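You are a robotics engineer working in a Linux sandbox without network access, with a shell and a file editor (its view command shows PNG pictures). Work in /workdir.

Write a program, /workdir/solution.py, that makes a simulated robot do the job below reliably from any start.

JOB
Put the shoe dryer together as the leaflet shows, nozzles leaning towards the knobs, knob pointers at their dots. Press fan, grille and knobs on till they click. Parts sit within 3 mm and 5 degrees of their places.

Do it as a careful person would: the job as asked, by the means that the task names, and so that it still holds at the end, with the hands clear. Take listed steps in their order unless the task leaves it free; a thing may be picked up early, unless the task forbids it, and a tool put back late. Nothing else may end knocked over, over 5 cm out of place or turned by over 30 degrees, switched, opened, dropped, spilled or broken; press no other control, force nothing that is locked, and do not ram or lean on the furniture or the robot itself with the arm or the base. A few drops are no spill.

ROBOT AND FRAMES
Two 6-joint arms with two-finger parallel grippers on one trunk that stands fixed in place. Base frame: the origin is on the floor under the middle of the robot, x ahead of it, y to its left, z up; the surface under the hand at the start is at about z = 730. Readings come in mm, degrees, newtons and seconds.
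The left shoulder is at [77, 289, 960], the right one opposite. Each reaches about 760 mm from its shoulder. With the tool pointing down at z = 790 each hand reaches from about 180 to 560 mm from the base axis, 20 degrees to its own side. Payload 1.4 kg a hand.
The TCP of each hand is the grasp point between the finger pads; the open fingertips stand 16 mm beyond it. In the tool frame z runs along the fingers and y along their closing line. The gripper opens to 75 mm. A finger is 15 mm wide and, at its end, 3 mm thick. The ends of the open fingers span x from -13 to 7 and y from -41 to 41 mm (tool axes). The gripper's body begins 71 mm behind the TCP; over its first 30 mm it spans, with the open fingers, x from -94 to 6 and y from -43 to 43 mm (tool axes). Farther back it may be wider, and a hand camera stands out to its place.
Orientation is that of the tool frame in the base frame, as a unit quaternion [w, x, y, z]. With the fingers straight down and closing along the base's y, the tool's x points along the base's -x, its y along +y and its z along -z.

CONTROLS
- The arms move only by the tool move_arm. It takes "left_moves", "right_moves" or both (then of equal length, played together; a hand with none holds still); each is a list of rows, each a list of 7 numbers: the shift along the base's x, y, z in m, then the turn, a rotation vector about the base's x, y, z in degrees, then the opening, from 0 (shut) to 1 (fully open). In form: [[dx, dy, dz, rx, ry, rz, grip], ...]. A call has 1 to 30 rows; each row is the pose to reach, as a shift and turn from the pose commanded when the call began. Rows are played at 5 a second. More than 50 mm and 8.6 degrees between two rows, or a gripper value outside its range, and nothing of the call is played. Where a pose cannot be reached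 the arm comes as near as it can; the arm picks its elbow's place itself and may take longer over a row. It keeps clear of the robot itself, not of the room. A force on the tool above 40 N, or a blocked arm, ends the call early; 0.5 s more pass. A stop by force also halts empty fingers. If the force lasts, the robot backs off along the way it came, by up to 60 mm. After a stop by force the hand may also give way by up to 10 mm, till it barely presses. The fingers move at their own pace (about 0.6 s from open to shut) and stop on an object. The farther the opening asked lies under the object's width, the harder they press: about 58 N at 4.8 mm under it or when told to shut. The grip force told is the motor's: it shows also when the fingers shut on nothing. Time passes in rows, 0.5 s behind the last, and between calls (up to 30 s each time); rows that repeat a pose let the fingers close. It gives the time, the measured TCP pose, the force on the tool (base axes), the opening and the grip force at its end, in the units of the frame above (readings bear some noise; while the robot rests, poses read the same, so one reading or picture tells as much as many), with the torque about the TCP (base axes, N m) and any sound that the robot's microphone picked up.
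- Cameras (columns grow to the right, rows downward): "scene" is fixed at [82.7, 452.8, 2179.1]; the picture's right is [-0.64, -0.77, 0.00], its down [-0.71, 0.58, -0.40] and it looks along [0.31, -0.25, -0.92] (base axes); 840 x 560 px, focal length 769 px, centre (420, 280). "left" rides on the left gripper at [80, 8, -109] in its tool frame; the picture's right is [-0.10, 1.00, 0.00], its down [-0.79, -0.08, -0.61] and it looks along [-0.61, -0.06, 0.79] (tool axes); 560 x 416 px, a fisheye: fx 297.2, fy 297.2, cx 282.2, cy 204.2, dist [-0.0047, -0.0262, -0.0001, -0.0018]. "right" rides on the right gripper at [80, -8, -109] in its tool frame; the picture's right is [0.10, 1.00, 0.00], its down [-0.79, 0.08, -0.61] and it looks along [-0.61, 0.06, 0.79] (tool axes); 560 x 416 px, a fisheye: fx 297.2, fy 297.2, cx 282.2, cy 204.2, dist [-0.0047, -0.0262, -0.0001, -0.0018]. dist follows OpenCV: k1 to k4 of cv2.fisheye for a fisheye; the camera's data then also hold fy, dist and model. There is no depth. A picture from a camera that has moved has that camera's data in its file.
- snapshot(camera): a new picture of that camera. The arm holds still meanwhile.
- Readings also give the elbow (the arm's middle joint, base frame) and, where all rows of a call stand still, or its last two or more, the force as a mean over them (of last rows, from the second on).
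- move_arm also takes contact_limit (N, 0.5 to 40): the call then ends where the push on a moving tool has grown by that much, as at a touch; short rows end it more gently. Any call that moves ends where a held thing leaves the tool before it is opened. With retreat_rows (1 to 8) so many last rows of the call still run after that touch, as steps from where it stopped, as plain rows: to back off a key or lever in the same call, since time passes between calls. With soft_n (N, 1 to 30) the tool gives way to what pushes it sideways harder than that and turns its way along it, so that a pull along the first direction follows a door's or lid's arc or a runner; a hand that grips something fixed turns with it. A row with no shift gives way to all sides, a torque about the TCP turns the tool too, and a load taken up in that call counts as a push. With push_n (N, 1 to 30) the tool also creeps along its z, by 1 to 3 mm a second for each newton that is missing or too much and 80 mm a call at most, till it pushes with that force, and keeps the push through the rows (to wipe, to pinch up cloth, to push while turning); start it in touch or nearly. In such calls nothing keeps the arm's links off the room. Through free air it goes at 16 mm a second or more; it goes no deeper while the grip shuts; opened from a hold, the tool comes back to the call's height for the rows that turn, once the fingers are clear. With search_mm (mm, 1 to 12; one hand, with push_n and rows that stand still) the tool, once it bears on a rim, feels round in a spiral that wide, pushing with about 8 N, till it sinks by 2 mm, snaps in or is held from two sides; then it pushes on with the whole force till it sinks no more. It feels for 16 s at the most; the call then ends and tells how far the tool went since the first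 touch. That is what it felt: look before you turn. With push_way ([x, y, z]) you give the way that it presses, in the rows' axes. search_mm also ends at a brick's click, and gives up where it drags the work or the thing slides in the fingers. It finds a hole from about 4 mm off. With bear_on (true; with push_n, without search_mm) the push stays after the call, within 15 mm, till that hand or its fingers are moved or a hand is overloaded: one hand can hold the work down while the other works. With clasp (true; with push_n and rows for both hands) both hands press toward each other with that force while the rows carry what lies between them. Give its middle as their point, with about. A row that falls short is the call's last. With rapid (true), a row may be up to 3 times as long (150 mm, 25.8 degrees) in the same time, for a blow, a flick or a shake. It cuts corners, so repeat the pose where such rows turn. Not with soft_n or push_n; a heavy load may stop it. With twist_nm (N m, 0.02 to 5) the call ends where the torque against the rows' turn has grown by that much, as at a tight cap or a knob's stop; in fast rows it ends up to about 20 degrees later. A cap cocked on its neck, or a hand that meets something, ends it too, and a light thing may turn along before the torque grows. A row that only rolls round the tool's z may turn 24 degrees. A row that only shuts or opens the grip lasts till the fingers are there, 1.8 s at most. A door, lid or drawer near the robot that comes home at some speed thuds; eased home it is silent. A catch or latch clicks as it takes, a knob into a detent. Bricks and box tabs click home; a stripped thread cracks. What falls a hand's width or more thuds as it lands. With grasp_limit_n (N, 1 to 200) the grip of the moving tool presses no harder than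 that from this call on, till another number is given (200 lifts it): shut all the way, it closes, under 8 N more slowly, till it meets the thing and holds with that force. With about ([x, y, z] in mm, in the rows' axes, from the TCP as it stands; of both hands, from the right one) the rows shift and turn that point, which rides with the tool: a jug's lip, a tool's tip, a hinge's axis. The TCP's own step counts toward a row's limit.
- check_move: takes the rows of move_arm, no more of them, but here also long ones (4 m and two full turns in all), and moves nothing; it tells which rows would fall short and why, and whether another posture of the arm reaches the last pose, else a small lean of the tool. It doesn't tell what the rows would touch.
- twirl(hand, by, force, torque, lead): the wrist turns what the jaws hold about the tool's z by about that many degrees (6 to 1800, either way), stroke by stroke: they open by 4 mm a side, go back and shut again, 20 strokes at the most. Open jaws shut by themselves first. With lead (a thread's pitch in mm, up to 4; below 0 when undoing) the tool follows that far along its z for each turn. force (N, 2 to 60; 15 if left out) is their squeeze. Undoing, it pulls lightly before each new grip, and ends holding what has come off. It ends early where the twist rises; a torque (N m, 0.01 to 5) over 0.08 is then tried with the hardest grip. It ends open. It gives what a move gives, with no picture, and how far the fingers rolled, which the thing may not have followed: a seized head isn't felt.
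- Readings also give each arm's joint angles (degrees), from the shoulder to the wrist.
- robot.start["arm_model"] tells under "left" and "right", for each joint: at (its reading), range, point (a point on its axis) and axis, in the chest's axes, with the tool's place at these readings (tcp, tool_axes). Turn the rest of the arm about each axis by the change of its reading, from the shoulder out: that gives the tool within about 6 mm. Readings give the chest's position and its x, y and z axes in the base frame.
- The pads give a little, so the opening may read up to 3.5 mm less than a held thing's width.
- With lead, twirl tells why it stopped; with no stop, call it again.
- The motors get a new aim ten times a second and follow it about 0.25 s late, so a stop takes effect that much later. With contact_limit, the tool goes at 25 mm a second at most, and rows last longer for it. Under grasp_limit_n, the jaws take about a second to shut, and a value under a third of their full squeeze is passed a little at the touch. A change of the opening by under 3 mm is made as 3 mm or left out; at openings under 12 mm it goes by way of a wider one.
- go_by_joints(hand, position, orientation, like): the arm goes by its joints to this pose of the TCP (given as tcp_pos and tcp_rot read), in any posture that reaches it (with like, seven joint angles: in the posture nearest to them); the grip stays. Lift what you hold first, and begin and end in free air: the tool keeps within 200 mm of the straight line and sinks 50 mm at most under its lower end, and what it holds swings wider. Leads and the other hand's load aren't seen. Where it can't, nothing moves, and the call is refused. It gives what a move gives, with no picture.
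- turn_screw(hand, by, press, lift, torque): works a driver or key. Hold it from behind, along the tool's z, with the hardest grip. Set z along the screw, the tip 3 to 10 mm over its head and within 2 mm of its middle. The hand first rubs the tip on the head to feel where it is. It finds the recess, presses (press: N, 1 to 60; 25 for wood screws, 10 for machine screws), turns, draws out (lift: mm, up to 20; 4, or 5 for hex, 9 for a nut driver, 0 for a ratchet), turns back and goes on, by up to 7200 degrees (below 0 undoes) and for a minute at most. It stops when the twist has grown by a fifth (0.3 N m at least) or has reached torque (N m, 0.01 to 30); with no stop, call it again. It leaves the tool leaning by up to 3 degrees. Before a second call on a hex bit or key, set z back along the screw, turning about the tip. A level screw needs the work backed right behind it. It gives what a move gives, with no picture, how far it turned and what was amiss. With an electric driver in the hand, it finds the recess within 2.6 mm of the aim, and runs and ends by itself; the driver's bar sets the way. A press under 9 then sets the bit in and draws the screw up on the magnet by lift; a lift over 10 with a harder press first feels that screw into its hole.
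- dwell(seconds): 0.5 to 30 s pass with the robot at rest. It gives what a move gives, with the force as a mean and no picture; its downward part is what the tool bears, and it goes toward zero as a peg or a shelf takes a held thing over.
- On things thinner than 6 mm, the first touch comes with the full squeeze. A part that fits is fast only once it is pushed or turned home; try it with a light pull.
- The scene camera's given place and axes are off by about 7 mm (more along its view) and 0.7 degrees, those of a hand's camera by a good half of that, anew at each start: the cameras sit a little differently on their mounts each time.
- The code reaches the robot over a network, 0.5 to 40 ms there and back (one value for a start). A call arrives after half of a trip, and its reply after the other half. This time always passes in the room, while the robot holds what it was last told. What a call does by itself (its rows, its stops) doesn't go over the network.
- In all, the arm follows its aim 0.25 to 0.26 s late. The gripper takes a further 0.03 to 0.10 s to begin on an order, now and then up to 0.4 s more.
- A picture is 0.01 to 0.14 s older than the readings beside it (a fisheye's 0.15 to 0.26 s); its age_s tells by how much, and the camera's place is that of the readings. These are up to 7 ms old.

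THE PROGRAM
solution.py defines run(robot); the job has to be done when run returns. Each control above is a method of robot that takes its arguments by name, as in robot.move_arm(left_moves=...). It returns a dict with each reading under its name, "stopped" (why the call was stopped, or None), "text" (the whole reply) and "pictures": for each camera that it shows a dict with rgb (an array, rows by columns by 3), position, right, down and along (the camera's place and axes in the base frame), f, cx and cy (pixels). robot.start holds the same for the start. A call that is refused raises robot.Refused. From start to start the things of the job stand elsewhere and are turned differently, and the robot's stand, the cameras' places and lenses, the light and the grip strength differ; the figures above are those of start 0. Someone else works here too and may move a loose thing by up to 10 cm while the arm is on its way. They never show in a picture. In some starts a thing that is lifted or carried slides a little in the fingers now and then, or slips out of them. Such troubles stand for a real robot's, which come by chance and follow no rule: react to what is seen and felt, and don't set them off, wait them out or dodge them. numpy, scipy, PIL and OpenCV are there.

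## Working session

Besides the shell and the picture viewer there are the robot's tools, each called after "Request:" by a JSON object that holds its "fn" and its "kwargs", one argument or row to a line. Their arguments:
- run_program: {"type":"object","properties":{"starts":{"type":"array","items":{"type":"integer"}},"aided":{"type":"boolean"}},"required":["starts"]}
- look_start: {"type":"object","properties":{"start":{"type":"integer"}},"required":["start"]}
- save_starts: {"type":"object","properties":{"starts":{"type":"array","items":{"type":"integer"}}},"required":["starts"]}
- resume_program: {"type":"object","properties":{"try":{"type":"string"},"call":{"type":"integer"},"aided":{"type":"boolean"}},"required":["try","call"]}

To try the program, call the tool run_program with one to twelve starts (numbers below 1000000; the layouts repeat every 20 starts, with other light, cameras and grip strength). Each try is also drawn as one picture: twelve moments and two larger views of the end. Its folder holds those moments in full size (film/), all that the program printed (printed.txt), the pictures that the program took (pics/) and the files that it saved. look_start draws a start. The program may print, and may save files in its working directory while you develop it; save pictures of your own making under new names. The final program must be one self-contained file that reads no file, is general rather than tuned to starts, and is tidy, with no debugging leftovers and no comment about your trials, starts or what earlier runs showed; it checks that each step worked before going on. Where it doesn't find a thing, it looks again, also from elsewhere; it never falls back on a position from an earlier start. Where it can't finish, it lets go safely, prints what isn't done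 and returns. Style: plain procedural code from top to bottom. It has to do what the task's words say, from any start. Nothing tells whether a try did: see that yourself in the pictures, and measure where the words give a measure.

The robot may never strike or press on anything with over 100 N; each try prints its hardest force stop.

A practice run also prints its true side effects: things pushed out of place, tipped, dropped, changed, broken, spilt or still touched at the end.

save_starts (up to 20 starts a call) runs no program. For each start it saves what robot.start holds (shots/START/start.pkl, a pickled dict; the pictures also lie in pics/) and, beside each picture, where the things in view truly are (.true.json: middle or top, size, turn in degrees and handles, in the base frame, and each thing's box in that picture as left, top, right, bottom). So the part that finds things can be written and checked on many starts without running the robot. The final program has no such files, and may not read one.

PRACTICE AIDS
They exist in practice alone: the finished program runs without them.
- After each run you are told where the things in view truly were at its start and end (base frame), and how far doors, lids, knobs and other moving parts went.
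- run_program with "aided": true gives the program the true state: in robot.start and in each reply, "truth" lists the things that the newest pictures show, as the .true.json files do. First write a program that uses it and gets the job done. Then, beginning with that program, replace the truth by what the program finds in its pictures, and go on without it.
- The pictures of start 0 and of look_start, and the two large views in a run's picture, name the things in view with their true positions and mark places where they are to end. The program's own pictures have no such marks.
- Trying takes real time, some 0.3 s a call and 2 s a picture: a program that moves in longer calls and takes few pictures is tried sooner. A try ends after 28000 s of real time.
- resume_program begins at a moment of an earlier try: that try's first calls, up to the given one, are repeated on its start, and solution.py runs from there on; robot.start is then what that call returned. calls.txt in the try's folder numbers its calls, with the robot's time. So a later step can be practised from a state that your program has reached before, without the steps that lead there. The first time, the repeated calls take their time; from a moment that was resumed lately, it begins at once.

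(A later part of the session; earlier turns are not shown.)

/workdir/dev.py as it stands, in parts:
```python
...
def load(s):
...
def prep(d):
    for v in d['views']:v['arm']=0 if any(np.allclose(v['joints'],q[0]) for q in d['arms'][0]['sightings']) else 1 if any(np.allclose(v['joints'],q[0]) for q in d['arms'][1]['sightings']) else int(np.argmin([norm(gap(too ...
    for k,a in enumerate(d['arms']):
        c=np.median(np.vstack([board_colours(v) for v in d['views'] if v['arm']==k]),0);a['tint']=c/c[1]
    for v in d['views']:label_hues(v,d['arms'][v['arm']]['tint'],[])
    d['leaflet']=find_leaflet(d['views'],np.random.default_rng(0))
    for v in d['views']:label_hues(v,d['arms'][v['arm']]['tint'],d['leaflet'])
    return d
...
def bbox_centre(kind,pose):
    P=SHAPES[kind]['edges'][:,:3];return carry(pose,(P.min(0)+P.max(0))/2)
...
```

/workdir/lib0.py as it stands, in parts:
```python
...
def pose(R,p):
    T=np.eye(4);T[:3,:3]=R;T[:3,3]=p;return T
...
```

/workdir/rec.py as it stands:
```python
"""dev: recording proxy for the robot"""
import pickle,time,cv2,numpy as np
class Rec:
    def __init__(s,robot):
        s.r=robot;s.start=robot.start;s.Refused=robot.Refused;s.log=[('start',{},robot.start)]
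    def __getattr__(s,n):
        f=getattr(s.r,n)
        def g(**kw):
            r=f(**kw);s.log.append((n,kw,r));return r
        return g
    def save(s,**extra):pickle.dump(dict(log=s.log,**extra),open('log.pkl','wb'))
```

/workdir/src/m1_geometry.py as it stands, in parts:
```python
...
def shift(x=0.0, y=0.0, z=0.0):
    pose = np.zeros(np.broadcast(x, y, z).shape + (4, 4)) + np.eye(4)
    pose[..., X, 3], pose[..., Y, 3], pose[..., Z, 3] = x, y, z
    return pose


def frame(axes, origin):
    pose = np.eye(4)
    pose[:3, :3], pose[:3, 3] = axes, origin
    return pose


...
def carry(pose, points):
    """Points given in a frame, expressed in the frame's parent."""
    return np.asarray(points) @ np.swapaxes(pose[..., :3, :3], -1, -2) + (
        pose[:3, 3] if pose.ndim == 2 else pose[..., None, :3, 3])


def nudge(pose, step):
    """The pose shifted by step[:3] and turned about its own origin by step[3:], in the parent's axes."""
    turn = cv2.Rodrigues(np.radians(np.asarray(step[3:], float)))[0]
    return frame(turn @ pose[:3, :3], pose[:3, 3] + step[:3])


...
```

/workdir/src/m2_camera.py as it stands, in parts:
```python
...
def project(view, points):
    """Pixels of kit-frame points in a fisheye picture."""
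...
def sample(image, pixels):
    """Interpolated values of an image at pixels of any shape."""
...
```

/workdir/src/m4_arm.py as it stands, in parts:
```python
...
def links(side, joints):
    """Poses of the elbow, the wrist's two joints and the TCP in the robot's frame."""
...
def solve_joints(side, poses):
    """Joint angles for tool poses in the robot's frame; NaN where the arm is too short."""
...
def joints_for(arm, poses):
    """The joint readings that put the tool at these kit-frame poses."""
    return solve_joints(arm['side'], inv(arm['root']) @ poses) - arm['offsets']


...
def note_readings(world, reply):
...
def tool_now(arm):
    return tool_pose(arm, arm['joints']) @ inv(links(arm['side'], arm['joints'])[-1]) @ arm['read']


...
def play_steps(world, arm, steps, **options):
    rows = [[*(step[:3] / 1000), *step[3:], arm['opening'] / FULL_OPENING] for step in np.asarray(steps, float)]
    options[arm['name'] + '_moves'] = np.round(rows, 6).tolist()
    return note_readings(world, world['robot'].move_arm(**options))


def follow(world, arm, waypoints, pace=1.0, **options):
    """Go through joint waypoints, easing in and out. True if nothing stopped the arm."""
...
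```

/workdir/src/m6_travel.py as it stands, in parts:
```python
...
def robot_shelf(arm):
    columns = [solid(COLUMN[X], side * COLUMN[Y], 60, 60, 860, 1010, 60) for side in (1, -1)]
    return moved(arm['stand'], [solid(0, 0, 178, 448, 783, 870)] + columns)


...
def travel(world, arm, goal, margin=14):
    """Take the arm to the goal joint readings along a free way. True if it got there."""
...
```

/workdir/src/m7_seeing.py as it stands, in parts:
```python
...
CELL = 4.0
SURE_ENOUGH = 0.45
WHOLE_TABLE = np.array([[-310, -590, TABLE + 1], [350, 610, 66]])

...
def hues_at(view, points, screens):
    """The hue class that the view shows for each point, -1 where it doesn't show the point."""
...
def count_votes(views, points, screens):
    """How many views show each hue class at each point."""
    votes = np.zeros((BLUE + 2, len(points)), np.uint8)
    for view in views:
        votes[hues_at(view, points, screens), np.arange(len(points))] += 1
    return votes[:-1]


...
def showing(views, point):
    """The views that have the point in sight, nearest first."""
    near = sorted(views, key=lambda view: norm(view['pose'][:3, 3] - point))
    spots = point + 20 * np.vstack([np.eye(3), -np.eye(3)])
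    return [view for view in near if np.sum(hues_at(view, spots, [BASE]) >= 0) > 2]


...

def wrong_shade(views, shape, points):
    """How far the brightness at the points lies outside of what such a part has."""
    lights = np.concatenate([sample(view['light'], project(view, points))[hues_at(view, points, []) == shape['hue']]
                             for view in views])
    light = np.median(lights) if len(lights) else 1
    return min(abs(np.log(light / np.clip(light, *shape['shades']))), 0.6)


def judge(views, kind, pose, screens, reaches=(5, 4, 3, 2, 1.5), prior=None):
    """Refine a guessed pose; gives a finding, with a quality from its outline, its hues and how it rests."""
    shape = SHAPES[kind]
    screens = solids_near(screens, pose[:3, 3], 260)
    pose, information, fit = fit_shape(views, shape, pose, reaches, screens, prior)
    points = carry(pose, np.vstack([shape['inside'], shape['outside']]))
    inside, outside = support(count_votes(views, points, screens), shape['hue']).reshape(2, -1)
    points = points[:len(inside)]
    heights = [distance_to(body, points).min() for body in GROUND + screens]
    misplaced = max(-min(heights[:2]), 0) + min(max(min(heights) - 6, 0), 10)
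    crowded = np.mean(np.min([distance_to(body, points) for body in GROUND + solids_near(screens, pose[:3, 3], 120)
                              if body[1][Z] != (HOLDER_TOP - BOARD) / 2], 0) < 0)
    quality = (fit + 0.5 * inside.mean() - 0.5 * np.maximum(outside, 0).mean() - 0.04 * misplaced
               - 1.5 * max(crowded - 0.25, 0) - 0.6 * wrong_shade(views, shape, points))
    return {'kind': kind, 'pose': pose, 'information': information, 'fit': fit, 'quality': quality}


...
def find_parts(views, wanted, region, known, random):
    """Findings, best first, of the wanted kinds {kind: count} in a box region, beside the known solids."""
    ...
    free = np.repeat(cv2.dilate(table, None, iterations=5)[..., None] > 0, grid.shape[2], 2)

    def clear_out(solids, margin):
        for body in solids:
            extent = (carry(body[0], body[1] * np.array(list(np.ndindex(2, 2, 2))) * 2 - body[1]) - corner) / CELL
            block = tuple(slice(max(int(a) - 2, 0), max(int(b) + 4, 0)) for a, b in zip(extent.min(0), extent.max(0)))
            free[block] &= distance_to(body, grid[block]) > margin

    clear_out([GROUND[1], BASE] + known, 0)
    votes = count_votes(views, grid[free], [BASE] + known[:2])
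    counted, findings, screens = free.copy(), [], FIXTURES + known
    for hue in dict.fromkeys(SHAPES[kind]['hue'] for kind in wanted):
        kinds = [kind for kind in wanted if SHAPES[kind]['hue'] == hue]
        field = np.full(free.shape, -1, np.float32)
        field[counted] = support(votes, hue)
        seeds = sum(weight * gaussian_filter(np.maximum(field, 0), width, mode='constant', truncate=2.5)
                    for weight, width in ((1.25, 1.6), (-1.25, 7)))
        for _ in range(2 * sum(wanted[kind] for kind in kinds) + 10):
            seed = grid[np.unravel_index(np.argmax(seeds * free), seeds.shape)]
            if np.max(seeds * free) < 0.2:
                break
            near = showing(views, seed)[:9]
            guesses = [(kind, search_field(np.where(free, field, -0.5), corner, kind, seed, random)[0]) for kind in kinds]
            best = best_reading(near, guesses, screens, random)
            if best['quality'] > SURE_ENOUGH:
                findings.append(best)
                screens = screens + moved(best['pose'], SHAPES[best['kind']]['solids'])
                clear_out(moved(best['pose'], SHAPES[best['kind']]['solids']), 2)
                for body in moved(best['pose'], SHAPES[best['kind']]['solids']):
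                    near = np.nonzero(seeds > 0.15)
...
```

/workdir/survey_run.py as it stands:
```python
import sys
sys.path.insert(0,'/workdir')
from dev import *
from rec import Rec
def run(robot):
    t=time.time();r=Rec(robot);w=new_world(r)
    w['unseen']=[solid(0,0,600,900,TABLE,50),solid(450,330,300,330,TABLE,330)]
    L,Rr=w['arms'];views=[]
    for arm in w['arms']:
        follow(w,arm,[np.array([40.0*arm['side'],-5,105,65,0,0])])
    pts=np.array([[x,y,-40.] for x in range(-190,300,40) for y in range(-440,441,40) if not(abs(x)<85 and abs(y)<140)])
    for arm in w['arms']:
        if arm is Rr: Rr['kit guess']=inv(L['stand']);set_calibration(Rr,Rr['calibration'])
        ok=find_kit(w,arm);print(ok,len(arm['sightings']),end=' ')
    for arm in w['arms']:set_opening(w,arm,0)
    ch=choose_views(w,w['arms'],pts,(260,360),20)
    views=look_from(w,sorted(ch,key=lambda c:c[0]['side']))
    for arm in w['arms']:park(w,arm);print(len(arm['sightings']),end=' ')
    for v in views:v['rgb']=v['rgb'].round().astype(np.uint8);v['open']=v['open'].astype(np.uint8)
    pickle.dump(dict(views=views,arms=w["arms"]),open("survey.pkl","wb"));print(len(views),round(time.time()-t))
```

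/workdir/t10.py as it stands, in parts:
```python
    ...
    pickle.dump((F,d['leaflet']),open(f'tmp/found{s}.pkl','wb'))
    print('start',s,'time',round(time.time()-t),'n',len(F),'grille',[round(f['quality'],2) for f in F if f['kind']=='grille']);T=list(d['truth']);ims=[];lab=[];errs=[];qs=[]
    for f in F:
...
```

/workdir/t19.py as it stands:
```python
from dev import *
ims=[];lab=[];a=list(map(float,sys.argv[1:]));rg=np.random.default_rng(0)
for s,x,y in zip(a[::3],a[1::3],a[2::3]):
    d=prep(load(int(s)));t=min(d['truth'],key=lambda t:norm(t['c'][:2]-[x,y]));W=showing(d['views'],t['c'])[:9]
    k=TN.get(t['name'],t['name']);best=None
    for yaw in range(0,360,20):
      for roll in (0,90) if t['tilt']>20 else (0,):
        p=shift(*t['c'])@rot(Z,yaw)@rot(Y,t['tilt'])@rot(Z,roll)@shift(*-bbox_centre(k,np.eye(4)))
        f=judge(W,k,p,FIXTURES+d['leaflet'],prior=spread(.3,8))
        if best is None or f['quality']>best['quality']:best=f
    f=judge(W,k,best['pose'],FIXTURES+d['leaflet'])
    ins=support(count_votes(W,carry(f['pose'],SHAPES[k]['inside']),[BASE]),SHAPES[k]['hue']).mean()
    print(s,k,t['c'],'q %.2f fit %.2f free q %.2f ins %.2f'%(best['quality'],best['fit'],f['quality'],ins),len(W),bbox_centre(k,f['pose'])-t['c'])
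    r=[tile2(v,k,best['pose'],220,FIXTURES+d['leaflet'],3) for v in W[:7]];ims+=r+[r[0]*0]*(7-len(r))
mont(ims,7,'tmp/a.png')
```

View /workdir/tmp/a.png

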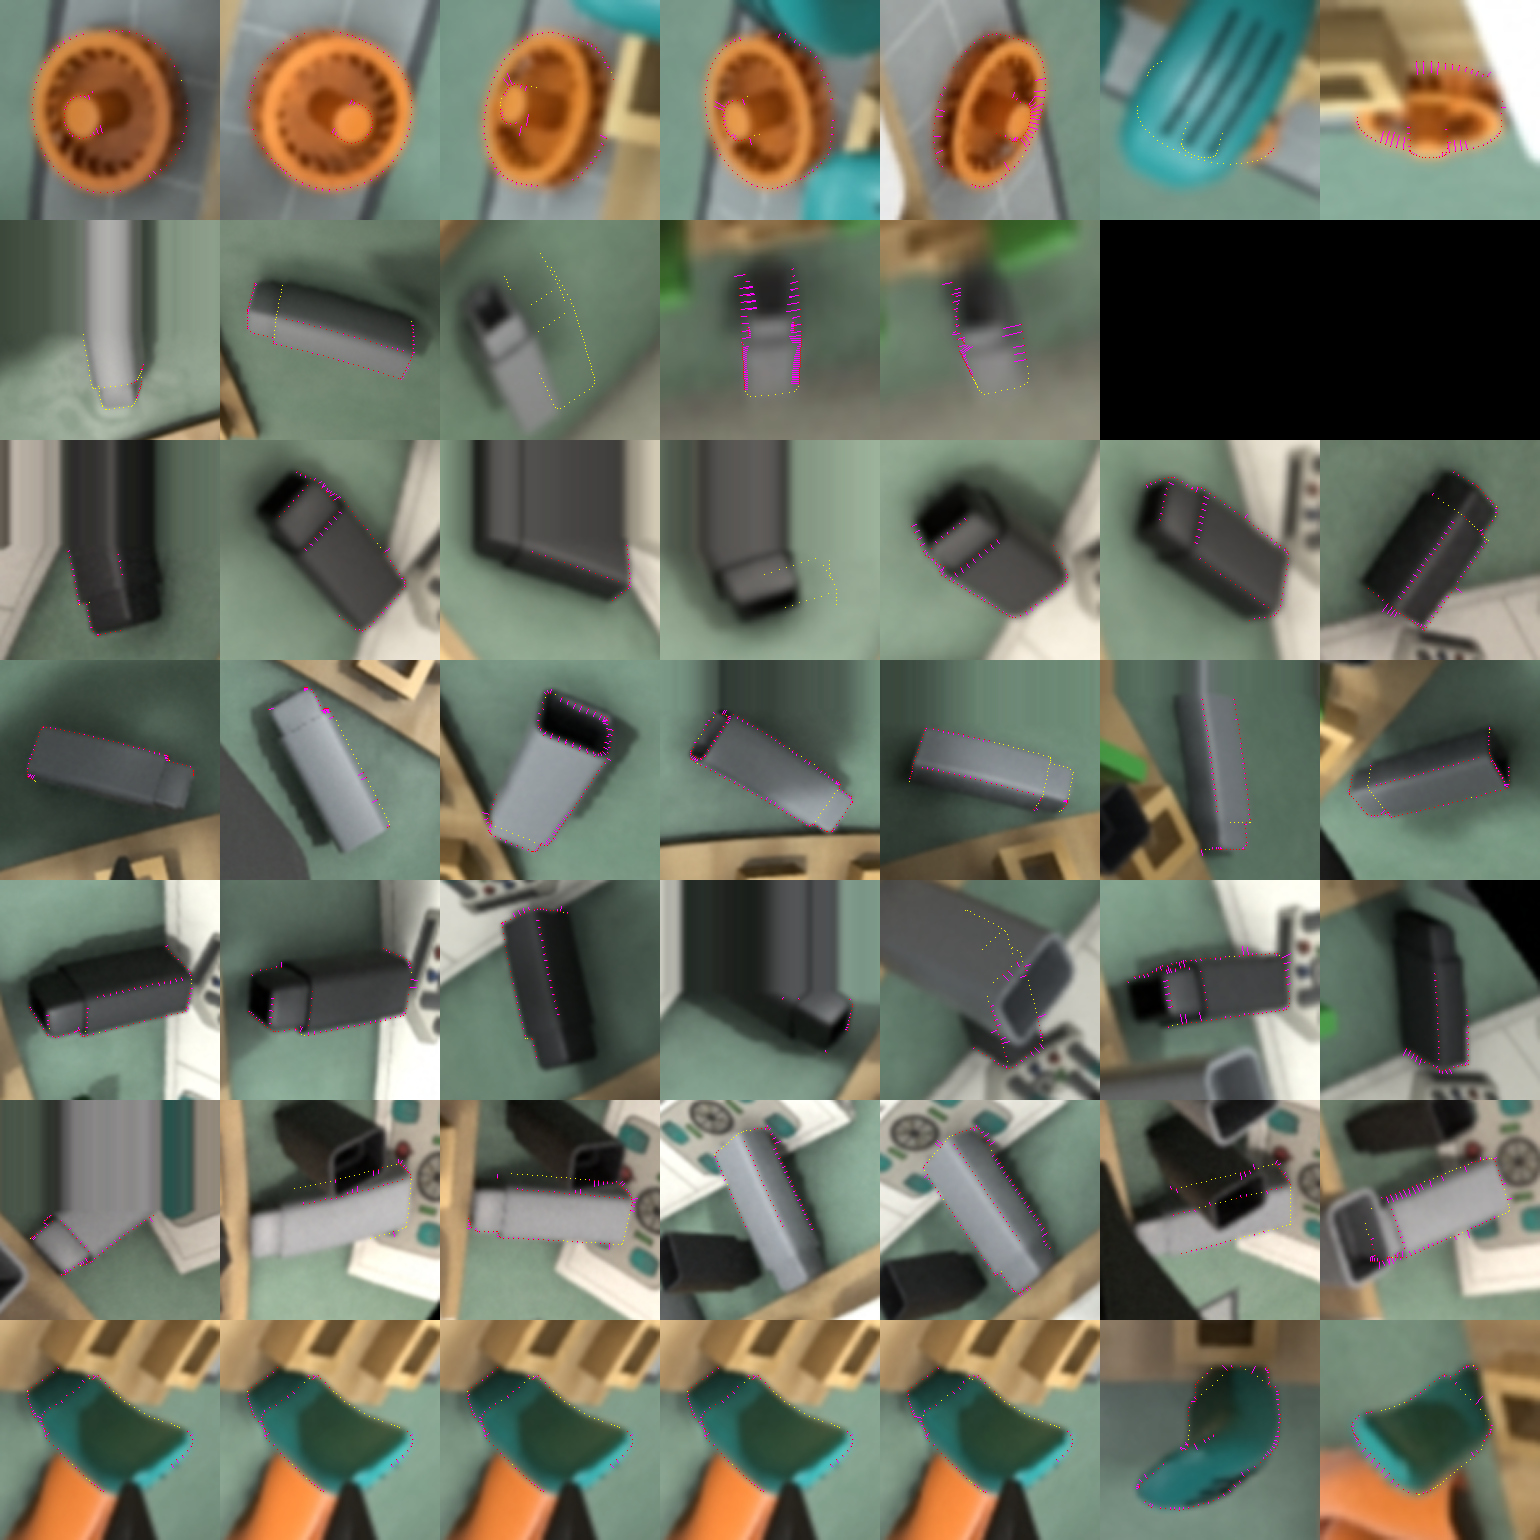

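```bash
cd /workdir && cat > t20.py <<'E'
from dev import *
out={}
for s in range(20):
    d=prep(load(s));F,_=pickle.load(open(f'tmp/found{s}.pkl','rb'))
    for f in F:
        if not f['kind'].endswith('duct'):continue
        c=bbox_centre(f['kind'],f['pose']);m=[t for t in d['truth'] if t['name'].endswith('duct') and norm(t['c']-c)<16]
        if not m:continue
        P=carry(f['pose'],SHAPES[f['kind']]['inside']);W=showing(d['views'],c)[:9]
        L=np.concatenate([sample(v['light'],project(v,P))[hues_at(v,P,[])==GREY] for v in W])
        out.setdefault((m[0]['name'],m[0]['tilt']>45),[]).append(np.percentile(L,[50,75]))
for k,v in out.items():print(k,len(v),np.percentile(v,[0,10,50,90,100],axis=0).T.round(2).tolist())
E
python3 t20.py; cat > t21.py <<'E'
from dev import *
_b=best_reading
def best_reading(views,guesses,screens,random):
    f=_b(views,guesses,screens,random);print(f['kind'],carry(guesses[0][1],SHAPES[guesses[0][0]]['middle']).round(),round(f['quality'],2),len(views));return f
import dev;dev.best_reading=best_reading
for s,w in((3,{'fan wheel':1}),(15,{'long duct':4,'short duct':2,'grille':1})):
    d=prep(load(s));find_parts(d['views'],w,WHOLE_TABLE,d['leaflet'],np.random.default_rng(0))
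E
python3 t21.py
```

```text
('long duct', False) 46 [[0.45, 0.53, 0.69, 0.78, 0.84], [0.59, 0.67, 0.8, 0.91, 0.99]]
('short duct', False) 32 [[0.23, 0.26, 0.32, 0.36, 0.41], [0.28, 0.34, 0.4, 0.5, 0.85]]
('long duct', True) 30 [[0.68, 0.73, 0.91, 0.99, 1.11], [0.81, 0.92, 1.08, 1.15, 1.22]]
('short duct', True) 7 [[0.45, 0.45, 0.49, 0.65, 0.68], [0.54, 0.54, 0.56, 0.82, 0.84]]
fan wheel [ 171. -194.  -74.] -0.63 8
fan wheel [ 179. -201.  -81.] -1.27 8
fan wheel [ 140. -503.  -73.] -2.01 7
fan wheel [  78. -453.  -60.] -0.16 9
fan wheel [ 157. -508.  -82.] -1.92 5
fan wheel [ 126. -501.  -67.] -0.57 9
fan wheel [ 154. -519.  -69.] -0.63 5
fan wheel [  80. -456.  -68.] -0.61 6
fan wheel [ 116. -498.  -41.] 0.33 5
fan wheel [  89. -452.  -73.] -1.28 8
fan wheel [  18. -515.    8.] -0.33 5
fan wheel [ 154. -519.  -72.] -0.76 8
short duct [-30. 453. -81.] -2.35 8
long duct [196. 223. -90.] 0.77 9
long duct [144.  37. -18.] 0.88 9
short duct [-55. 270.  -5.] 0.78 9
long duct [ 79. 194.  -6.] 0.92 9
long duct [-161.  304.   -3.] 1.01 8
grille [-131.  202.  -44.] 1.07 9
short duct [228.  63. -33.] -0.19 9
long duct [ 338. -499.   63.] -0.09 6
long duct [-234.  156.  -35.] 0.1 9
short duct [ 24. 419. -92.] -2.27 9
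long duct [-235.  116.  -29.] 0.19 9
long duct [-230. -444.   87.] -0.17 6
long duct [-234.   11.  -39.] 0.16 8
short duct [-237.  296.  -43.] -0.16 8
long duct [-236.  -15.  -28.] 0.07 7
long duct [-235.  172.  -43.] 0.06 9
long duct [-236.   53.  -37.] 0.21 8
long duct [-236.   67.  -37.] 0.24 8
long duct [-230. -587.  -13.] 0.08 5
long duct [-176.  -74.   97.] -0.25 4
long duct [-236.  223.  -32.] 0.27 9
long duct [-236.  174.  -43.] 0.16 8
long duct [-236.  357.  -44.] 0.25 7
```

```bash
cd /workdir && python3 - <<'E'
s=open('src/m7_seeing.py').read()
s=s.replace("WHOLE_TABLE = np.array([[-310, -590, TABLE + 1], [350, 610, 66]])","WHOLE_TABLE = np.array([[-310, -590, TABLE - 3], [350, 610, 70]])")
s=s.replace("""    clear_out([GROUND[1], BASE] + known, 0)
    votes = count_votes(views, grid[free], [BASE] + known[:2])
""","""    free &= np.pad(np.ones(np.array(free.shape) - 2, bool), 1)
    clear_out([GROUND[1], BASE] + known, 0)
    votes = count_votes(views, grid[free], [BASE] + [body for body in known if norm(body[1]) > 150])
""")
s=s.replace("def wrong_shade(views, shape, points):","def wrong_shade(views, shape, pose):").replace("""    lights = np.concatenate([sample(view['light']""","""    points = carry(pose, shape['inside'])
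    lights = np.concatenate([sample(view['light']""").replace("How far the brightness at the points lies outside of what such a part has.","How far the part's brightness lies outside of what its kind has; lying, a duct catches more light.")
s=s.replace("light = np.median(lights) if len(lights) else 1","light = np.median(lights) / (1 + 0.5 * norm(pose[:2, Z])) if len(lights) else 1").replace("0.6 * wrong_shade(views, shape, points)","wrong_shade(views, shape, pose)")
open('src/m7_seeing.py','w').write(s)
s=open('t10.py').read().replace("WHOLE_TABLE,d['leaflet'],","WHOLE_TABLE,d['leaflet']+robot_shelf(d['arms'][0]),").replace("[round(f['quality'],2) for","[round(float(f['quality']),2) for");open('t10.py','w').write(s)
E
export OMP_NUM_THREADS=1 OPENBLAS_NUM_THREADS=1; (python3 t10.py 0 1 2 3 4 5 6 7 8 9 > tmp/o1.txt 2>&1 & python3 t10.py 10 11 12 13 14 15 16 17 18 19 > tmp/o2.txt 2>&1; wait); cat tmp/o1.txt tmp/o2.txt | grep -v '  mean'
```

```text
start 0 time 45 n 17 grille [0.87]
start 1 time 42 n 18 grille [1.04]
  long duct   q 0.47 fit 0.40 c [252. 365. -39.] tilt 103 NO TRUTH
start 2 time 48 n 17 grille [0.99]
start 3 time 49 n 18 grille [0.99]
  long duct   q 0.74 fit 0.51 c [172. 184. -36.] tilt 61 NO TRUTH
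  long duct   q 0.48 fit 0.46 c [283. 398. -37.] tilt 89 NO TRUTH
start 4 time 50 n 19 grille [1.03]
  long duct   q 0.75 fit 0.53 c [157. 390. -14.] tilt 172 err [-2.3  0.9  4.4] 0
  cartridge   q 0.60 fit 0.47 c [109. 231. -22.] tilt 74 NO TRUTH
  long duct   q 0.47 fit 0.46 c [186. 397. -17.] tilt 154 NO TRUTH
start 5 time 46 n 18 grille [0.94]
  fan wheel   q 0.63 fit 0.52 c [-185. -237.  -46.] tilt 0 err [0.2 0.2 0.1] 0
  fan wheel   q 0.51 fit 0.41 c [ 121. -516.  -51.] tilt 157 NO TRUTH
start 6 time 47 n 18 grille [1.02]
  long duct   q 0.45 fit 0.42 c [315. 216. -33.] tilt 90 NO TRUTH
start 7 time 43 n 18 grille [1.0]
  long duct   q 0.45 fit 0.45 c [267. 263. -38.] tilt 92 NO TRUTH
start 8 time 53 n 18 grille [0.9]
  short duct  q 0.65 fit 0.42 c [-68. 269. -19.] tilt 0 err [0.6 0.6 0.2] 0
  nozzle      q 0.55 fit 0.32 c [ 115. -319.  -36.] tilt 53 err [-2.9  0.5  1.6] 40
  fan wheel   q 0.52 fit 0.42 c [ 110. -507.  -39.] tilt 35 NO TRUTH
start 9 time 57 n 18 grille [1.05]
  short duct  q 0.51 fit 0.31 c [-90. 200. -33.] tilt 90 NO TRUTH
start 10 time 50 n 20 grille [0.94]
  dust filter q 0.51 fit 0.36 c [-171. -349.  -46.] tilt 3 NO TRUTH
  long duct   q 0.47 fit 0.49 c [332.  83. -13.] tilt 84 NO TRUTH
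  long duct   q 0.46 fit 0.35 c [-251.  375.  -48.] tilt 84 NO TRUTH
start 11 time 54 n 19 grille [0.92]
  cartridge   q 0.54 fit 0.54 c [ -7. 338. -51.] tilt 89 NO TRUTH
  long duct   q 0.45 fit 0.37 c [297. 268. -35.] tilt 95 NO TRUTH
start 12 time 47 n 16 grille [0.84]
  long duct   q 0.68 fit 0.44 c [ 10. 334. -16.] tilt 55 err [0.4 0.1 0.8] 56
  MISSED long duct [-55. 483. -51.] 90
start 13 time 43 n 19 grille [1.01]
  fan wheel   q 0.50 fit 0.39 c [ 128. -478.  -53.] tilt 157 NO TRUTH
  fan wheel   q 0.46 fit 0.43 c [ 116. -501.  -43.] tilt 31 NO TRUTH
start 14 time 52 n 17 grille [1.05]
start 15 time 51 n 18 grille [1.07]
  fan wheel   q 0.48 fit 0.33 c [ 129. -484.  -51.] tilt 153 NO TRUTH
start 16 time 45 n 17 grille [0.93]
  long duct   q 0.57 fit 0.44 c [175. 155. -44.] tilt 75 err [0.6 0.4 0.1] 74
start 17 time 48 n 18 grille [1.05]
  cartridge   q 1.06 fit 0.70 c [-117.  433.  -63.] tilt 86 err [ 0.   0.7 -0.1] 90
  long duct   q 0.56 fit 0.51 c [305. 235. -13.] tilt 61 NO TRUTH
  nozzle      q 0.50 fit 0.48 c [  45. -284.    9.] tilt 73 NO TRUTH
  MISSED dryer nozzle [ -12. -380.  -14.] 4
start 18 time 47 n 17 grille [0.98]
start 19 time 45 n 17 grille [0.93]
```

```bash
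cd /workdir && python3 - <<'E'
s=open('src/m7_seeing.py').read()
s=s.replace("""            if np.max(seeds * free) < 0.2:
                break
""","""            sure = [finding['kind'] for finding in findings if finding['quality'] > BEYOND_DOUBT]
            if np.max(seeds * free) < 0.2 or all(sure.count(kind) >= wanted[kind] for kind in kinds):
                break
""").replace("SURE_ENOUGH = 0.45","SURE_ENOUGH, BEYOND_DOUBT = 0.45, 0.72")
open('src/m7_seeing.py','w').write(s)
E
cat >> dev.py <<'E'
def world_after_survey(robot,s):
    d=prep(load(s));F,leaf=pickle.load(open(f'/workdir/tmp/found{s}.pkl','rb'))
    w={'robot':robot,'arms':d['arms'],'parts':[],'unseen':[],'leaflet':leaf,'random':np.random.default_rng(0)}
    for k in SHAPES:w['parts']+=[dict(f) for f in F if f['kind']==k][:COUNTS.get(k,1)]
    if robot is not None:note_readings(w,robot.start)
    return w,d
E
tail -3 runs/011_start5/calls.txt; cat > solution.py <<'E'
import sys
sys.path.insert(0,'/workdir')
from dev import *
from rec import Rec
BAND=np.array([.2,.45,.5,.4,.2,.3])
def fine(arm):return solve_joints(arm['side'],arm['read'])
def run(robot):
    r=Rec(robot);w,d=world_after_survey(r,5);L,R=w['arms'];rg=np.random.default_rng(0)
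    for k in range(8):
        T=shift(rg.uniform(-60,60),rg.uniform(0,100),rg.uniform(60,120))@rot(Y,-rg.uniform(0,40))@DOWN
        travel(w,L,joints_for(L,shift(z=20)@T));q0=fine(L);follow(w,L,[joints_for(L,T)]);s=np.where(abs(fine(L)-q0)>.1,np.sign(fine(L)-q0),0);txt=''
        for it in range(5):
            e=gap(tool_now(L),T);txt+=f' {e[:3].round(1)}{norm(e[3:]):.2f}'
            q=fine(L);dq=joints_for(L,T)-q;want=np.where(abs(dq)>.04,np.sign(dq),s)
            dq=dq*(abs(dq)>.04)+(k%2)*0.8*BAND*(want-s);s=want
            play_steps(w,L,gap(links(1,q)[-1],links(1,np.array([q+dq]*2))[-1]))
        print(k%2,txt)
    def show(n,rep):print(n,tool_now(L)[:3,3].round(1),'F',rep['left_ft_force'],rep.get('left_mean force'),'t',rep['time'],rep['stopped'],[l for l in rep['text'].split('\n') if not l.startswith(('left_','right_','time','chest','left joints','right joints'))])
    T=shift(0,110,16+10)@rot(Y,-20)@DOWN;travel(w,L,joints_for(L,shift(z=30)@T));follow(w,L,[joints_for(L,T)]);T0=tool_now(L)
    for i in range(9):show('step',play_steps(w,L,[[0,0,-4,0,0,0]]*3))
    show('up',play_steps(w,L,[[0,0,-18*-1,0,0,0],[0,0,36,0,0,0],[0,0,36,0,0,0]]))
    show('touch',play_steps(w,L,[[0,0,-z,0,0,0] for z in range(2,30,2)],contact_limit=5))
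    show('up',play_steps(w,L,[[0,0,10,0,0,0]]*2))
    for n in (10,25):
        show('push%d'%n,play_steps(w,L,np.zeros((10,6)),push_n=n,push_way=[0,0,-1]));print(gap(T0,tool_now(L)).round(1))
        show('rest',play_steps(w,L,np.zeros((3,6))))
    show('up',play_steps(w,L,[[0,0,20,0,0,0],[0,0,40,0,0,0],[0,0,40,0,0,0]]))
    r.save()
E
```

```text
77 132.8 s snapshot
78 133.6 s move_arm
79 134.4 s move_arm
```

Request:
{"fn": "resume_program", "kwargs": {
  "try": "runs/011_start5",
  "call": 79,
  "aided": true
}}

```text
start 5: the program ran to its end; ended at 231 s after 76 calls; force stops 0; side effects: none; picture: runs/013_start5/film.png
truly, at the start (base frame, mm): long duct middle [463.0, 429.0, 792.0], turned 0.0 degrees; dryer nozzle middle [523.0, -104.0, 784.0], turned 86.0 degrees; long duct middle [313.0, 227.0, 792.0], turned -56.0 degrees; dryer nozzle middle [617.0, -242.0, 741.0], turned 105.0 degrees; long duct middle [559.0, 149.0, 781.0], turned 81.0 degrees; dryer nozzle middle [409.0, -228.0, 784.0], turned 172.0 degrees; long duct middle [331.0, 526.0, 748.0], turned -116.0 degrees; dryer nozzle middle [379.0, -299.0, 786.0], turned -90.0 degrees; short duct middle [348.0, 295.0, 780.0], turned -167.0 degrees; charcoal cartridge middle [215.0, 415.0, 763.0], turned 162.0 degrees; short duct middle [541.0, 301.0, 769.0], turned -6.0 degrees; charcoal cartridge middle [438.0, 209.0, 763.0], turned -155.0 degrees; dust filter middle [273.0, -325.0, 748.0], turned 172.0 degrees; heat knob middle [283.0, 83.0, 750.0], turned 160.0 degrees; timer knob middle [217.0, -16.0, 750.0], turned -119.0 degrees; fan wheel middle [214.0, -196.0, 753.0], turned 21.0 degrees
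truly, at the end (base frame, mm): long duct middle [463.0, 429.0, 792.0], turned 0.0 degrees; dryer nozzle middle [524.0, -104.0, 784.0], turned 86.0 degrees; long duct middle [313.0, 227.0, 792.0], turned -56.0 degrees; dryer nozzle middle [617.0, -242.0, 741.0], turned 105.0 degrees; long duct middle [559.0, 149.0, 781.0], turned 81.0 degrees; dryer nozzle middle [409.0, -228.0, 784.0], turned 172.0 degrees; long duct middle [331.0, 526.0, 748.0], turned -116.0 degrees; dryer nozzle middle [380.0, -299.0, 786.0], turned -90.0 degrees; short duct middle [348.0, 295.0, 780.0], turned -167.0 degrees; charcoal cartridge middle [215.0, 415.0, 763.0], turned 162.0 degrees; short duct middle [541.0, 301.0, 769.0], turned -6.0 degrees; charcoal cartridge middle [438.0, 209.0, 763.0], turned -155.0 degrees; dust filter middle [273.0, -325.0, 748.0], turned 172.0 degrees; heat knob middle [283.0, 83.0, 750.0], turned 160.0 degrees; timer knob middle [217.0, -16.0, 750.0], turned -119.0 degrees; fan wheel middle [214.0, -196.0, 753.0], turned 21.0 degrees
5]0.82 [-1.3  0.2 -2.3]0.44 [ 1.1 -0.9  2. ]0.19 [-0.8 -0.4 -1. ]0.17 [1.1 0.5 1.4]0.27
0  [-1.6  0.4 -6.4]1.13 [-1.8 -0.7 -0.5]0.32 [ 0.5 -0.2  0.9]0.38 [-0.3 -0.5  0.6]0.13 [0.3 0.3 0.7]0.34
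1  [-0.1  0.1 -1. ]0.28 [0.5 0.3 0.4]0.17 [-0.7  0.  -2.4]0.32 [0.6 1.1 1.7]0.06 [ 0.2 -0.7 -1.6]0.38
step [  1.5 109.5  27.4] F [0.1, 0.1, 1.0] [-0.07, -0.07, 0.89] t 208.4 None ['head pan, tilt: [6.0, 63.6]']
step [  1.2 109.8  22.8] F [-0.2, 0.3, -0.1] [0.02, -0.19, 0.77] t 209.6 None ['head pan, tilt: [6.0, 63.6]']
step [  1.9 109.5  18.8] F [0.3, -0.6, -0.1] [0.05, -0.18, 0.93] t 210.7 None ['head pan, tilt: [6.0, 63.6]']
step [  1.7 109.7  15.1] F [0.5, -0.4, 0.5] [-0.42, -0.08, 0.94] t 211.8 None ['head pan, tilt: [6.0, 63.6]']
step [  1.8 109.9  14.8] F [-0.9, 0.9, 3.6] [-1.22, 0.2, 4.22] t 212.9 None ['head pan, tilt: [6.0, 63.6]']
step [  1.5 109.6  14.6] F [-1.6, -0.4, 7.1] [-1.82, 0.96, 7.44] t 214.1 None ['head pan, tilt: [6.0, 63.6]']
step [  1.6 109.7  14.3] F [-3.2, 1.5, 9.9] [-2.73, 0.51, 10.58] t 215.2 None ['head pan, tilt: [6.0, 63.6]']
step [  1.5 109.5  14.1] F [-3.3, 0.7, 13.5] [-3.39, 1.24, 13.75] t 216.3 None ['head pan, tilt: [6.0, 63.6]']
step [  1.6 109.5  13.8] F [-3.6, 1.2, 15.2] [-4.14, 0.88, 15.76] t 217.5 None ['head pan, tilt: [6.0, 63.6]']
up [ -2.8 111.5  23.3] F [-0.6, -0.7, -0.4] None t 218.6 None ['head pan, tilt: [6.0, 63.6]']
touch [  0.8 110.2  15.3] F [-0.6, -0.2, 0.0] None t 221.3 stopped in row 11 (left hand): the force on the tool changed by as much as was asked; the commanded pose now lies on the row's line, as far along as the tool got ['head pan, tilt: [6.0, 63.6]', "stopped in row 11 (left hand): the force on the tool changed by as much as was asked; the commanded pose now lies on the row's line, as far along as the tool got"]
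up [ -0.8 111.5  19.8] F [-0.7, -0.2, -1.1] None t 222.3 None ['head pan, tilt: [6.0, 63.6]']
push10 [  3.2 109.8  14.2] F [-2.2, 0.4, 9.9] [-1.41, 0.16, 7.34] t 224.8 None ['head pan, tilt: [6.0, 63.6]']
[  1.7   0.9 -16.7   0.1  -0.2  -0.1]
rest [  3.2 109.8  14.2] F [-2.0, 0.4, 9.9] [-2.17, 0.43, 9.9] t 225.9 None ['head pan, tilt: [6.0, 63.6]']
push25 [  3.3 109.4  12.9] F [-5.8, 2.8, 24.6] [-5.96, 2.06, 22.71] t 228.5 None ['head pan, tilt: [6.0, 63.6]']
[  1.7   0.5 -18.    0.2  -0.3  -0.3]
rest [  3.3 109.4  12.9] F [-6.4, 1.9, 24.2] [-6.26, 1.98, 24.1] t 229.6 None ['head pan, tilt: [6.0, 63.6]']
up [  1.3 110.2  15.3] F [0.1, -0.4, 0.2] None t 230.7 None ['head pan, tilt: [6.0, 63.6]']
```

```bash
cd /workdir && head -8 runs/013_start5/printed.txt; python3 - <<'E'
from dev import *
d=pickle.load(open('runs/013_start5/log.pkl','rb'));cmd=None
for i,(n,kw,r) in enumerate(d['log'][:38]):
    w,x,y,z=r['left_tcp_rot'];T=frame(Rotation.from_quat([x,y,z,w]).as_matrix(),r['left_tcp_pos'])
    if cmd is None:cmd=T
    else:
        row=np.array(kw['left_moves'][-1]);cmd=nudge(cmd,np.r_[row[:3]*1000,row[3:6]])
    q=r['left_joint angles'];q=np.array([-q[0],q[1],q[3],q[4],-(q[5]-90),-q[6]])
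    print(i,len(kw.get('left_moves',[])),'cmd',solve_joints(1,cmd),'read',q,'d',solve_joints(1,cmd)-q, 'ik-q',np.abs(solve_joints(1,T)-q).max().round(2))
E
```

```text
0  [ 0.8 -1.  -4. ]0.53 [-0.1 -0.8  1.2]0.47 [ 0.6 -1.   5.3]0.25 [-0.6 -0.1  1.9]0.18 [-0.6 -0.1 -0.4]0.31
1  [-0.4 -0.6 -4.8]0.57 [1.2 0.4 2.3]0.51 [-1.2  0.2 -1.6]0.38 [2.  0.3 1. ]0.51 [-0.1 -0.3  0.4]0.24
0  [ 1.5 -0.8  0.5]0.42 [-0.9  0.3 -0.6]0.40 [-0.7  0.2 -0.2]0.16 [ 0.6 -0.2  1.3]0.25 [ 0.8 -0.2  1.1]0.25
1  [ 0.2 -2.3  6.1]0.72 [ 0.7  3.4 -4.9]0.41 [ 0.1 -0.7  1.8]0.12 [-0.3  1.6 -0.4]0.42 [ 0.2 -1.4  3.5]0.33
0  [-0.1  0.4 -2.7]0.67 [-0.3 -0.9 -1.7]0.57 [ 0.3 -1.   0.6]0.27 [ 0.5 -0.5  0.6]0.37 [-0.9  0.9  0.7]0.07
1  [-0.9  0.3 -3.5]0.82 [-1.3  0.2 -2.3]0.44 [ 1.1 -0.9  2. ]0.19 [-0.8 -0.4 -1. ]0.17 [1.1 0.5 1.4]0.27
0  [-1.6  0.4 -6.4]1.13 [-1.8 -0.7 -0.5]0.32 [ 0.5 -0.2  0.9]0.38 [-0.3 -0.5  0.6]0.13 [0.3 0.3 0.7]0.34
1  [-0.1  0.1 -1. ]0.28 [0.5 0.3 0.4]0.17 [-0.7  0.  -2.4]0.32 [0.6 1.1 1.7]0.06 [ 0.2 -0.7 -1.6]0.38
0 0 cmd [-77.01  42.71  43.6   21.6   17.88 110.85] read [-77.   42.8  43.5  21.7  18.  110.8] d [-0.01 -0.09  0.1  -0.1  -0.12  0.05] ik-q 0.12
1 30 cmd [-30.52  45.42  62.86  70.91  -0.27 -30.83] read [-30.8  45.4  61.8  71.6  -0.4 -30.7] d [ 0.28  0.02  1.06 -0.69  0.13 -0.13] ik-q 0.11
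2 1 cmd [-30.52  45.42  62.86  70.91  -0.27 -30.83] read [-30.8  45.4  61.8  71.6  -0.4 -30.7] d [ 0.28  0.02  1.06 -0.69  0.13 -0.13] ik-q 0.07
3 4 cmd [-30.31  46.02  67.58  65.82  -0.17 -31.1 ] read [-30.6  46.   65.8  67.8  -0.3 -30.8] d [ 0.29  0.02  1.78 -1.98  0.13 -0.3 ] ik-q 0.16
4 2 cmd [-30.31  45.93  68.6   64.36  -0.09 -31.17] read [-30.5  46.3  66.4  66.8  -0.3 -31. ] d [ 0.19 -0.37  2.2  -2.44  0.21 -0.17] ik-q 0.2
5 2 cmd [-30.41  45.44  69.12  63.87  -0.08 -31.17] read [-30.6  46.   67.7  65.5  -0.4 -31.1] d [ 0.19 -0.56  1.42 -1.63  0.32 -0.07] ik-q 0.07
6 2 cmd [-30.41  45.28  68.16  64.82   0.08 -31.1 ] read [-30.6  46.   67.   66.   -0.4 -31.1] d [ 0.19 -0.72  1.16 -1.18  0.48 -0.  ] ik-q 0.11
7 2 cmd [-30.41  45.28  67.79  65.36   0.17 -31.04] read [-30.6  45.8  66.8  66.2  -0.4 -31.1] d [ 0.19 -0.52  0.99 -0.84  0.57  0.06] ik-q 0.24
8 2 cmd [-30.41  45.53  67.48  65.72   0.21 -31.  ] read [-30.6  45.8  66.7  66.4  -0.4 -31.1] d [ 0.19 -0.27  0.78 -0.68  0.61  0.1 ] ik-q 0.21
9 7 cmd [-26.69  16.49 101.79  34.79 -12.04 -24.43] read [-27.   17.  100.3  36.5 -12.3 -24.7] d [ 0.31 -0.51  1.49 -1.71  0.26  0.27] ik-q 0.1
10 4 cmd [-26.66  17.45 105.83  29.2  -12.51 -24.33] read [-26.8  17.2 104.3  31.2 -12.7 -24.7] d [ 0.14  0.25  1.53 -2.    0.19  0.37] ik-q 0.04
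11 2 cmd [-27.12  18.15 105.89  28.96 -12.58 -24.02] read [-27.2  18.1 104.6  30.7 -12.9 -24.4] d [ 0.08  0.05  1.29 -1.74  0.32  0.38] ik-q 0.08
12 2 cmd [-26.61  17.22 104.87  29.78 -12.19 -24.76] read [-26.9  17.8 104.2  30.9 -12.8 -24.6] d [ 0.29 -0.58  0.67 -1.12  0.61 -0.16] ik-q 0.15
13 2 cmd [-26.98  18.07 105.74  29.94 -12.19 -24.76] read [-27.   18.  104.4  31.4 -12.6 -24.7] d [ 0.02  0.07  1.34 -1.46  0.41 -0.06] ik-q 0.09
14 2 cmd [-26.6   17.28 105.76  28.91 -12.73 -24.1 ] read [-27.   17.9 104.5  30.8 -12.9 -24.4] d [ 0.4  -0.62  1.26 -1.89  0.17  0.3 ] ik-q 0.07
15 2 cmd [-26.61  17.27 104.83  29.74 -12.38 -24.83] read [-26.9  17.7 104.   31.2 -12.8 -24.9] d [ 0.29 -0.43  0.83 -1.46  0.42  0.07] ik-q 0.2
16 8 cmd [-23.08  33.71  71.92  72.97   0.2  -23.87] read [-23.4  33.8  70.5  74.2  -0.6 -24.2] d [ 0.32 -0.09  1.42 -1.23  0.8   0.33] ik-q 0.13
17 4 cmd [-23.05  34.71  76.36  68.63   0.68 -23.42] read [-23.2  34.5  75.6  69.7   0.3 -23.5] d [ 0.15  0.21  0.76 -1.07  0.38  0.08] ik-q 0.07
18 2 cmd [-23.21  34.93  75.84  68.75   0.3  -23.61] read [-23.3  34.8  74.8  69.9   0.2 -23.6] d [ 0.09  0.13  1.04 -1.15  0.1  -0.01] ik-q 0.09
19 2 cmd [-23.37  34.8   76.16  68.64  -0.09 -23.8 ] read [-23.4  34.8  74.9  69.8  -0.1 -23.6] d [ 0.03  0.    1.26 -1.16  0.01 -0.2 ] ik-q 0.06
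20 2 cmd [-23.37  34.69  76.41  68.56  -0.09 -23.95] read [-23.4  34.7  75.3  69.7  -0.1 -23.6] d [ 0.03 -0.01  1.11 -1.14  0.01 -0.35] ik-q 0.05
21 2 cmd [-23.37  34.58  76.24  68.62  -0.09 -24.08] read [-23.4  34.7  75.3  69.7  -0.1 -23.6] d [ 0.03 -0.12  0.94 -1.08  0.01 -0.48] ik-q 0.05
22 2 cmd [-23.37  34.53  76.04  68.67  -0.09 -24.2 ] read [-23.4  34.7  75.3  69.7  -0.1 -24. ] d [ 0.03 -0.17  0.74 -1.03  0.01 -0.2 ] ik-q 0.06
23 7 cmd [-32.46  49.21  46.61  77.38  -3.76 -32.91] read [-32.5  49.8  44.1  79.4  -4.  -33. ] d [ 0.04 -0.59  2.51 -2.02  0.24  0.09] ik-q 0.07
24 4 cmd [-32.46  48.63  53.1   71.81  -3.46 -32.66] read [-32.3  49.4  51.7  73.2  -3.7 -32.6] d [-0.16 -0.77  1.4  -1.39  0.24 -0.06] ik-q 0.17
25 2 cmd [-32.99  48.19  51.66  72.82  -3.47 -33.2 ] read [-32.9  49.   49.9  74.5  -3.8 -32.9] d [-0.09 -0.81  1.76 -1.68  0.33 -0.3 ] ik-q 0.12
26 2 cmd [-32.22  48.1   53.77  71.26  -3.27 -32.52] read [-32.4  48.7  51.9  73.   -3.6 -32.6] d [ 0.18 -0.6   1.87 -1.74  0.33  0.08] ik-q 0.08
27 2 cmd [-32.61  48.98  52.25  72.47  -3.64 -33.17] read [-32.7  49.2  50.5  73.9  -3.9 -33.2] d [ 0.09 -0.22  1.75 -1.43  0.26  0.03] ik-q 0.16
28 2 cmd [-32.09  47.89  53.84  71.39  -3.06 -32.15] read [-32.4  48.9  52.   73.   -3.6 -32.4] d [ 0.31 -1.01  1.84 -1.61  0.54  0.25] ik-q 0.08
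29 2 cmd [-32.54  47.84  52.24  72.61  -3.47 -32.97] read [-32.6  48.5  50.7  74.1  -3.8 -32.9] d [ 0.06 -0.66  1.54 -1.49  0.33 -0.07] ik-q 0.07
30 7 cmd [-28.76  31.68  82.    50.45  -7.65 -28.33] read [-29.   32.5  80.1  52.4  -7.7 -28.7] d [ 0.24 -0.82  1.9  -1.95  0.05  0.37] ik-q 0.12
31 4 cmd [-28.62  32.17  86.06  45.61  -7.98 -27.97] read [-28.8  32.4  84.6  47.3  -8.  -28.6] d [ 0.18 -0.23  1.46 -1.69  0.02  0.63] ik-q 0.09
32 2 cmd [-28.67  32.76  85.71  45.89  -8.12 -27.67] read [-28.9  32.5  84.6  47.3  -8.4 -28.1] d [ 0.23  0.26  1.11 -1.41  0.28  0.43] ik-q 0.04
33 2 cmd [-28.63  33.21  85.36  46.16  -7.75 -27.91] read [-28.8  32.9  84.5  47.5  -8.2 -28.1] d [ 0.17  0.31  0.86 -1.34  0.45  0.19] ik-q 0.11
34 2 cmd [-28.63  33.28  85.11  46.32  -7.63 -28.16] read [-28.9  32.9  84.5  47.5  -8.2 -28.1] d [ 0.27  0.38  0.61 -1.18  0.57 -0.06] ik-q 0.15
35 2 cmd [-28.63  33.24  85.04  46.31  -7.55 -28.46] read [-28.9  33.1  84.2  47.3  -8.  -28.4] d [ 0.27  0.14  0.84 -0.99  0.45 -0.06] ik-q 0.19
36 2 cmd [-28.63  32.97  85.31  46.36  -7.55 -28.41] read [-28.8  33.   84.2  47.4  -8.1 -28.4] d [ 0.17 -0.03  1.11 -1.04  0.55 -0.01] ik-q 0.07
37 6 cmd [-44.78  12.96 104.46  42.97 -17.21 -42.55] read [-44.8  13.5 103.   44.8 -17.2 -42.5] d [ 0.02 -0.54  1.46 -1.83 -0.01 -0.05] ik-q 0.09
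```

```bash
cd /workdir && cat > solution.py <<'E'
import sys
sys.path.insert(0,'/workdir')
from dev import *
from rec import Rec
BAND=np.array([.2,.45,.5,.4,.2,.3])
def fine(arm):return solve_joints(arm['side'],arm['read'])
def run(robot):
    r=Rec(robot);w,d=world_after_survey(r,5);L,R=w['arms'];rg=np.random.default_rng(0);E={0:[],1:[],2:[]}
    def rel(path):return play_steps(w,L,gap(L['read'],links(1,np.array(path))[-1]))
    for k in range(30):
        T=shift(rg.uniform(-60,60),rg.uniform(0,100),rg.uniform(60,120))@rot(Y,-rg.uniform(0,50))@DOWN@rot(Z,rg.uniform(-60,60))
        travel(w,L,joints_for(L,shift(z=30)@T));es=[];m=k%3
        def note():
            e=gap(tool_now(L),T);es.append([np.hypot(*e[:2]),norm(e[3:]),e[2]])
        if m==0:
            for h in (20,13,8,4):rel([joints_for(L,shift(z=h)@T)]);note()
        elif m==1:
            for h in (20,13,8,4):
                q=fine(L);g=joints_for(L,shift(z=h)@T);rel([q+(g-q)*f for f in(.4,.8,1)]);note()
        else:
            g=joints_for(L,shift(z=4)@T);D=joints_for(L,shift(z=10)@T)-g;D=np.where(D<0,-1,1)*np.maximum(abs(D),2.5*BAND)
            for it in range(4):rel([g+D,g+D,g+.5*D,g+.15*D,g]);note()
        q=fine(L);rel([q+(joints_for(L,T)-joints_for(L,shift(z=4)@T))*f for f in(.5,1)]);note()
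        E[m].append(es)
    for m in E:
        a=np.array(E[m]);print(m,'lat rms',np.sqrt((a[...,0]**2).mean(0)),'max',a[...,0].max(0),'ang',np.sqrt((a[...,1]**2).mean(0)),'z sd',a[...,2].std(0))
    rel([joints_for(L,shift(z=3)@T)]);p=[tool_now(L)[:3,3]]
    for t in (.5,1,3):note_readings(w,robot.dwell(seconds=t));p.append(tool_now(L)[:3,3])
    print(np.diff(p,axis=0))
E
```

```text
(no output)
```

Request:
{"fn": "resume_program", "kwargs": {
  "try": "runs/011_start5",
  "call": 79,
  "aided": true
}}

```text
start 5: the program crashed; ended at 152 s after 12 calls; force stops 0; side effects: none; picture: runs/014_start5/film.png
truly, at the start (base frame, mm): long duct middle [463.0, 429.0, 792.0], turned 0.0 degrees; dryer nozzle middle [523.0, -104.0, 784.0], turned 86.0 degrees; long duct middle [313.0, 227.0, 792.0], turned -56.0 degrees; dryer nozzle middle [617.0, -242.0, 741.0], turned 105.0 degrees; long duct middle [559.0, 149.0, 781.0], turned 81.0 degrees; dryer nozzle middle [409.0, -228.0, 784.0], turned 172.0 degrees; long duct middle [331.0, 526.0, 748.0], turned -116.0 degrees; dryer nozzle middle [379.0, -299.0, 786.0], turned -90.0 degrees; short duct middle [348.0, 295.0, 780.0], turned -167.0 degrees; charcoal cartridge middle [215.0, 415.0, 763.0], turned 162.0 degrees; short duct middle [541.0, 301.0, 769.0], turned -6.0 degrees; charcoal cartridge middle [438.0, 209.0, 763.0], turned -155.0 degrees; dust filter middle [273.0, -325.0, 748.0], turned 172.0 degrees; heat knob middle [283.0, 83.0, 750.0], turned 160.0 degrees; timer knob middle [217.0, -16.0, 750.0], turned -119.0 degrees; fan wheel middle [214.0, -196.0, 753.0], turned 21.0 degrees
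truly, at the end (base frame, mm): long duct middle [463.0, 429.0, 792.0], turned 0.0 degrees; dryer nozzle middle [523.0, -104.0, 784.0], turned 86.0 degrees; long duct middle [313.0, 227.0, 792.0], turned -56.0 degrees; dryer nozzle middle [617.0, -242.0, 741.0], turned 105.0 degrees; long duct middle [559.0, 149.0, 781.0], turned 81.0 degrees; dryer nozzle middle [409.0, -228.0, 784.0], turned 172.0 degrees; dryer nozzle middle [379.0, -299.0, 786.0], turned -90.0 degrees; short duct middle [348.0, 295.0, 780.0], turned -167.0 degrees; short duct middle [541.0, 301.0, 769.0], turned -6.0 degrees; charcoal cartridge middle [438.0, 209.0, 763.0], turned -155.0 degrees; dust filter middle [273.0, -325.0, 748.0], turned 172.0 degrees; heat knob middle [283.0, 83.0, 750.0], turned 160.0 degrees; timer knob middle [217.0, -16.0, 750.0], turned -119.0 degrees; fan wheel middle [214.0, -196.0, 753.0], turned 21.0 degrees; fan grille middle [225.0, 181.0, 754.0], turned 178.0 degrees; dryer base middle [398.0, 41.0, 775.0], turned -90.0 degrees
  r = _umath_linalg.det(a, signature=signature)
Traceback (most recent call last):
  File "solution.py", line 22, in run
    for it in range(4):rel([g+D,g+D,g+.5*D,g+.15*D,g]);note()
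                       ~~~^^^^^^^^^^^^^^^^^^^^^^^^^^^^
  File "solution.py", line 9, in rel
    def rel(path):return play_steps(w,L,gap(L['read'],links(1,np.array(path))[-1]))
                                        ~~~^^^^^^^^^^^^^^^^^^^^^^^^^^^^^^^^^^^^^^^
  File "/workdir/src/m1_geometry.py", line 59, in gap
    turn = Rotation.from_matrix(end[..., :3, :3] @ np.swapaxes(start[..., :3, :3], -1, -2))
  File "scipy/spatial/transform/_rotation.pyx", line 1159, in scipy.spatial.transform._rotation.Rotation.from_matrix
numpy.linalg.LinAlgError: SVD did not converge
```

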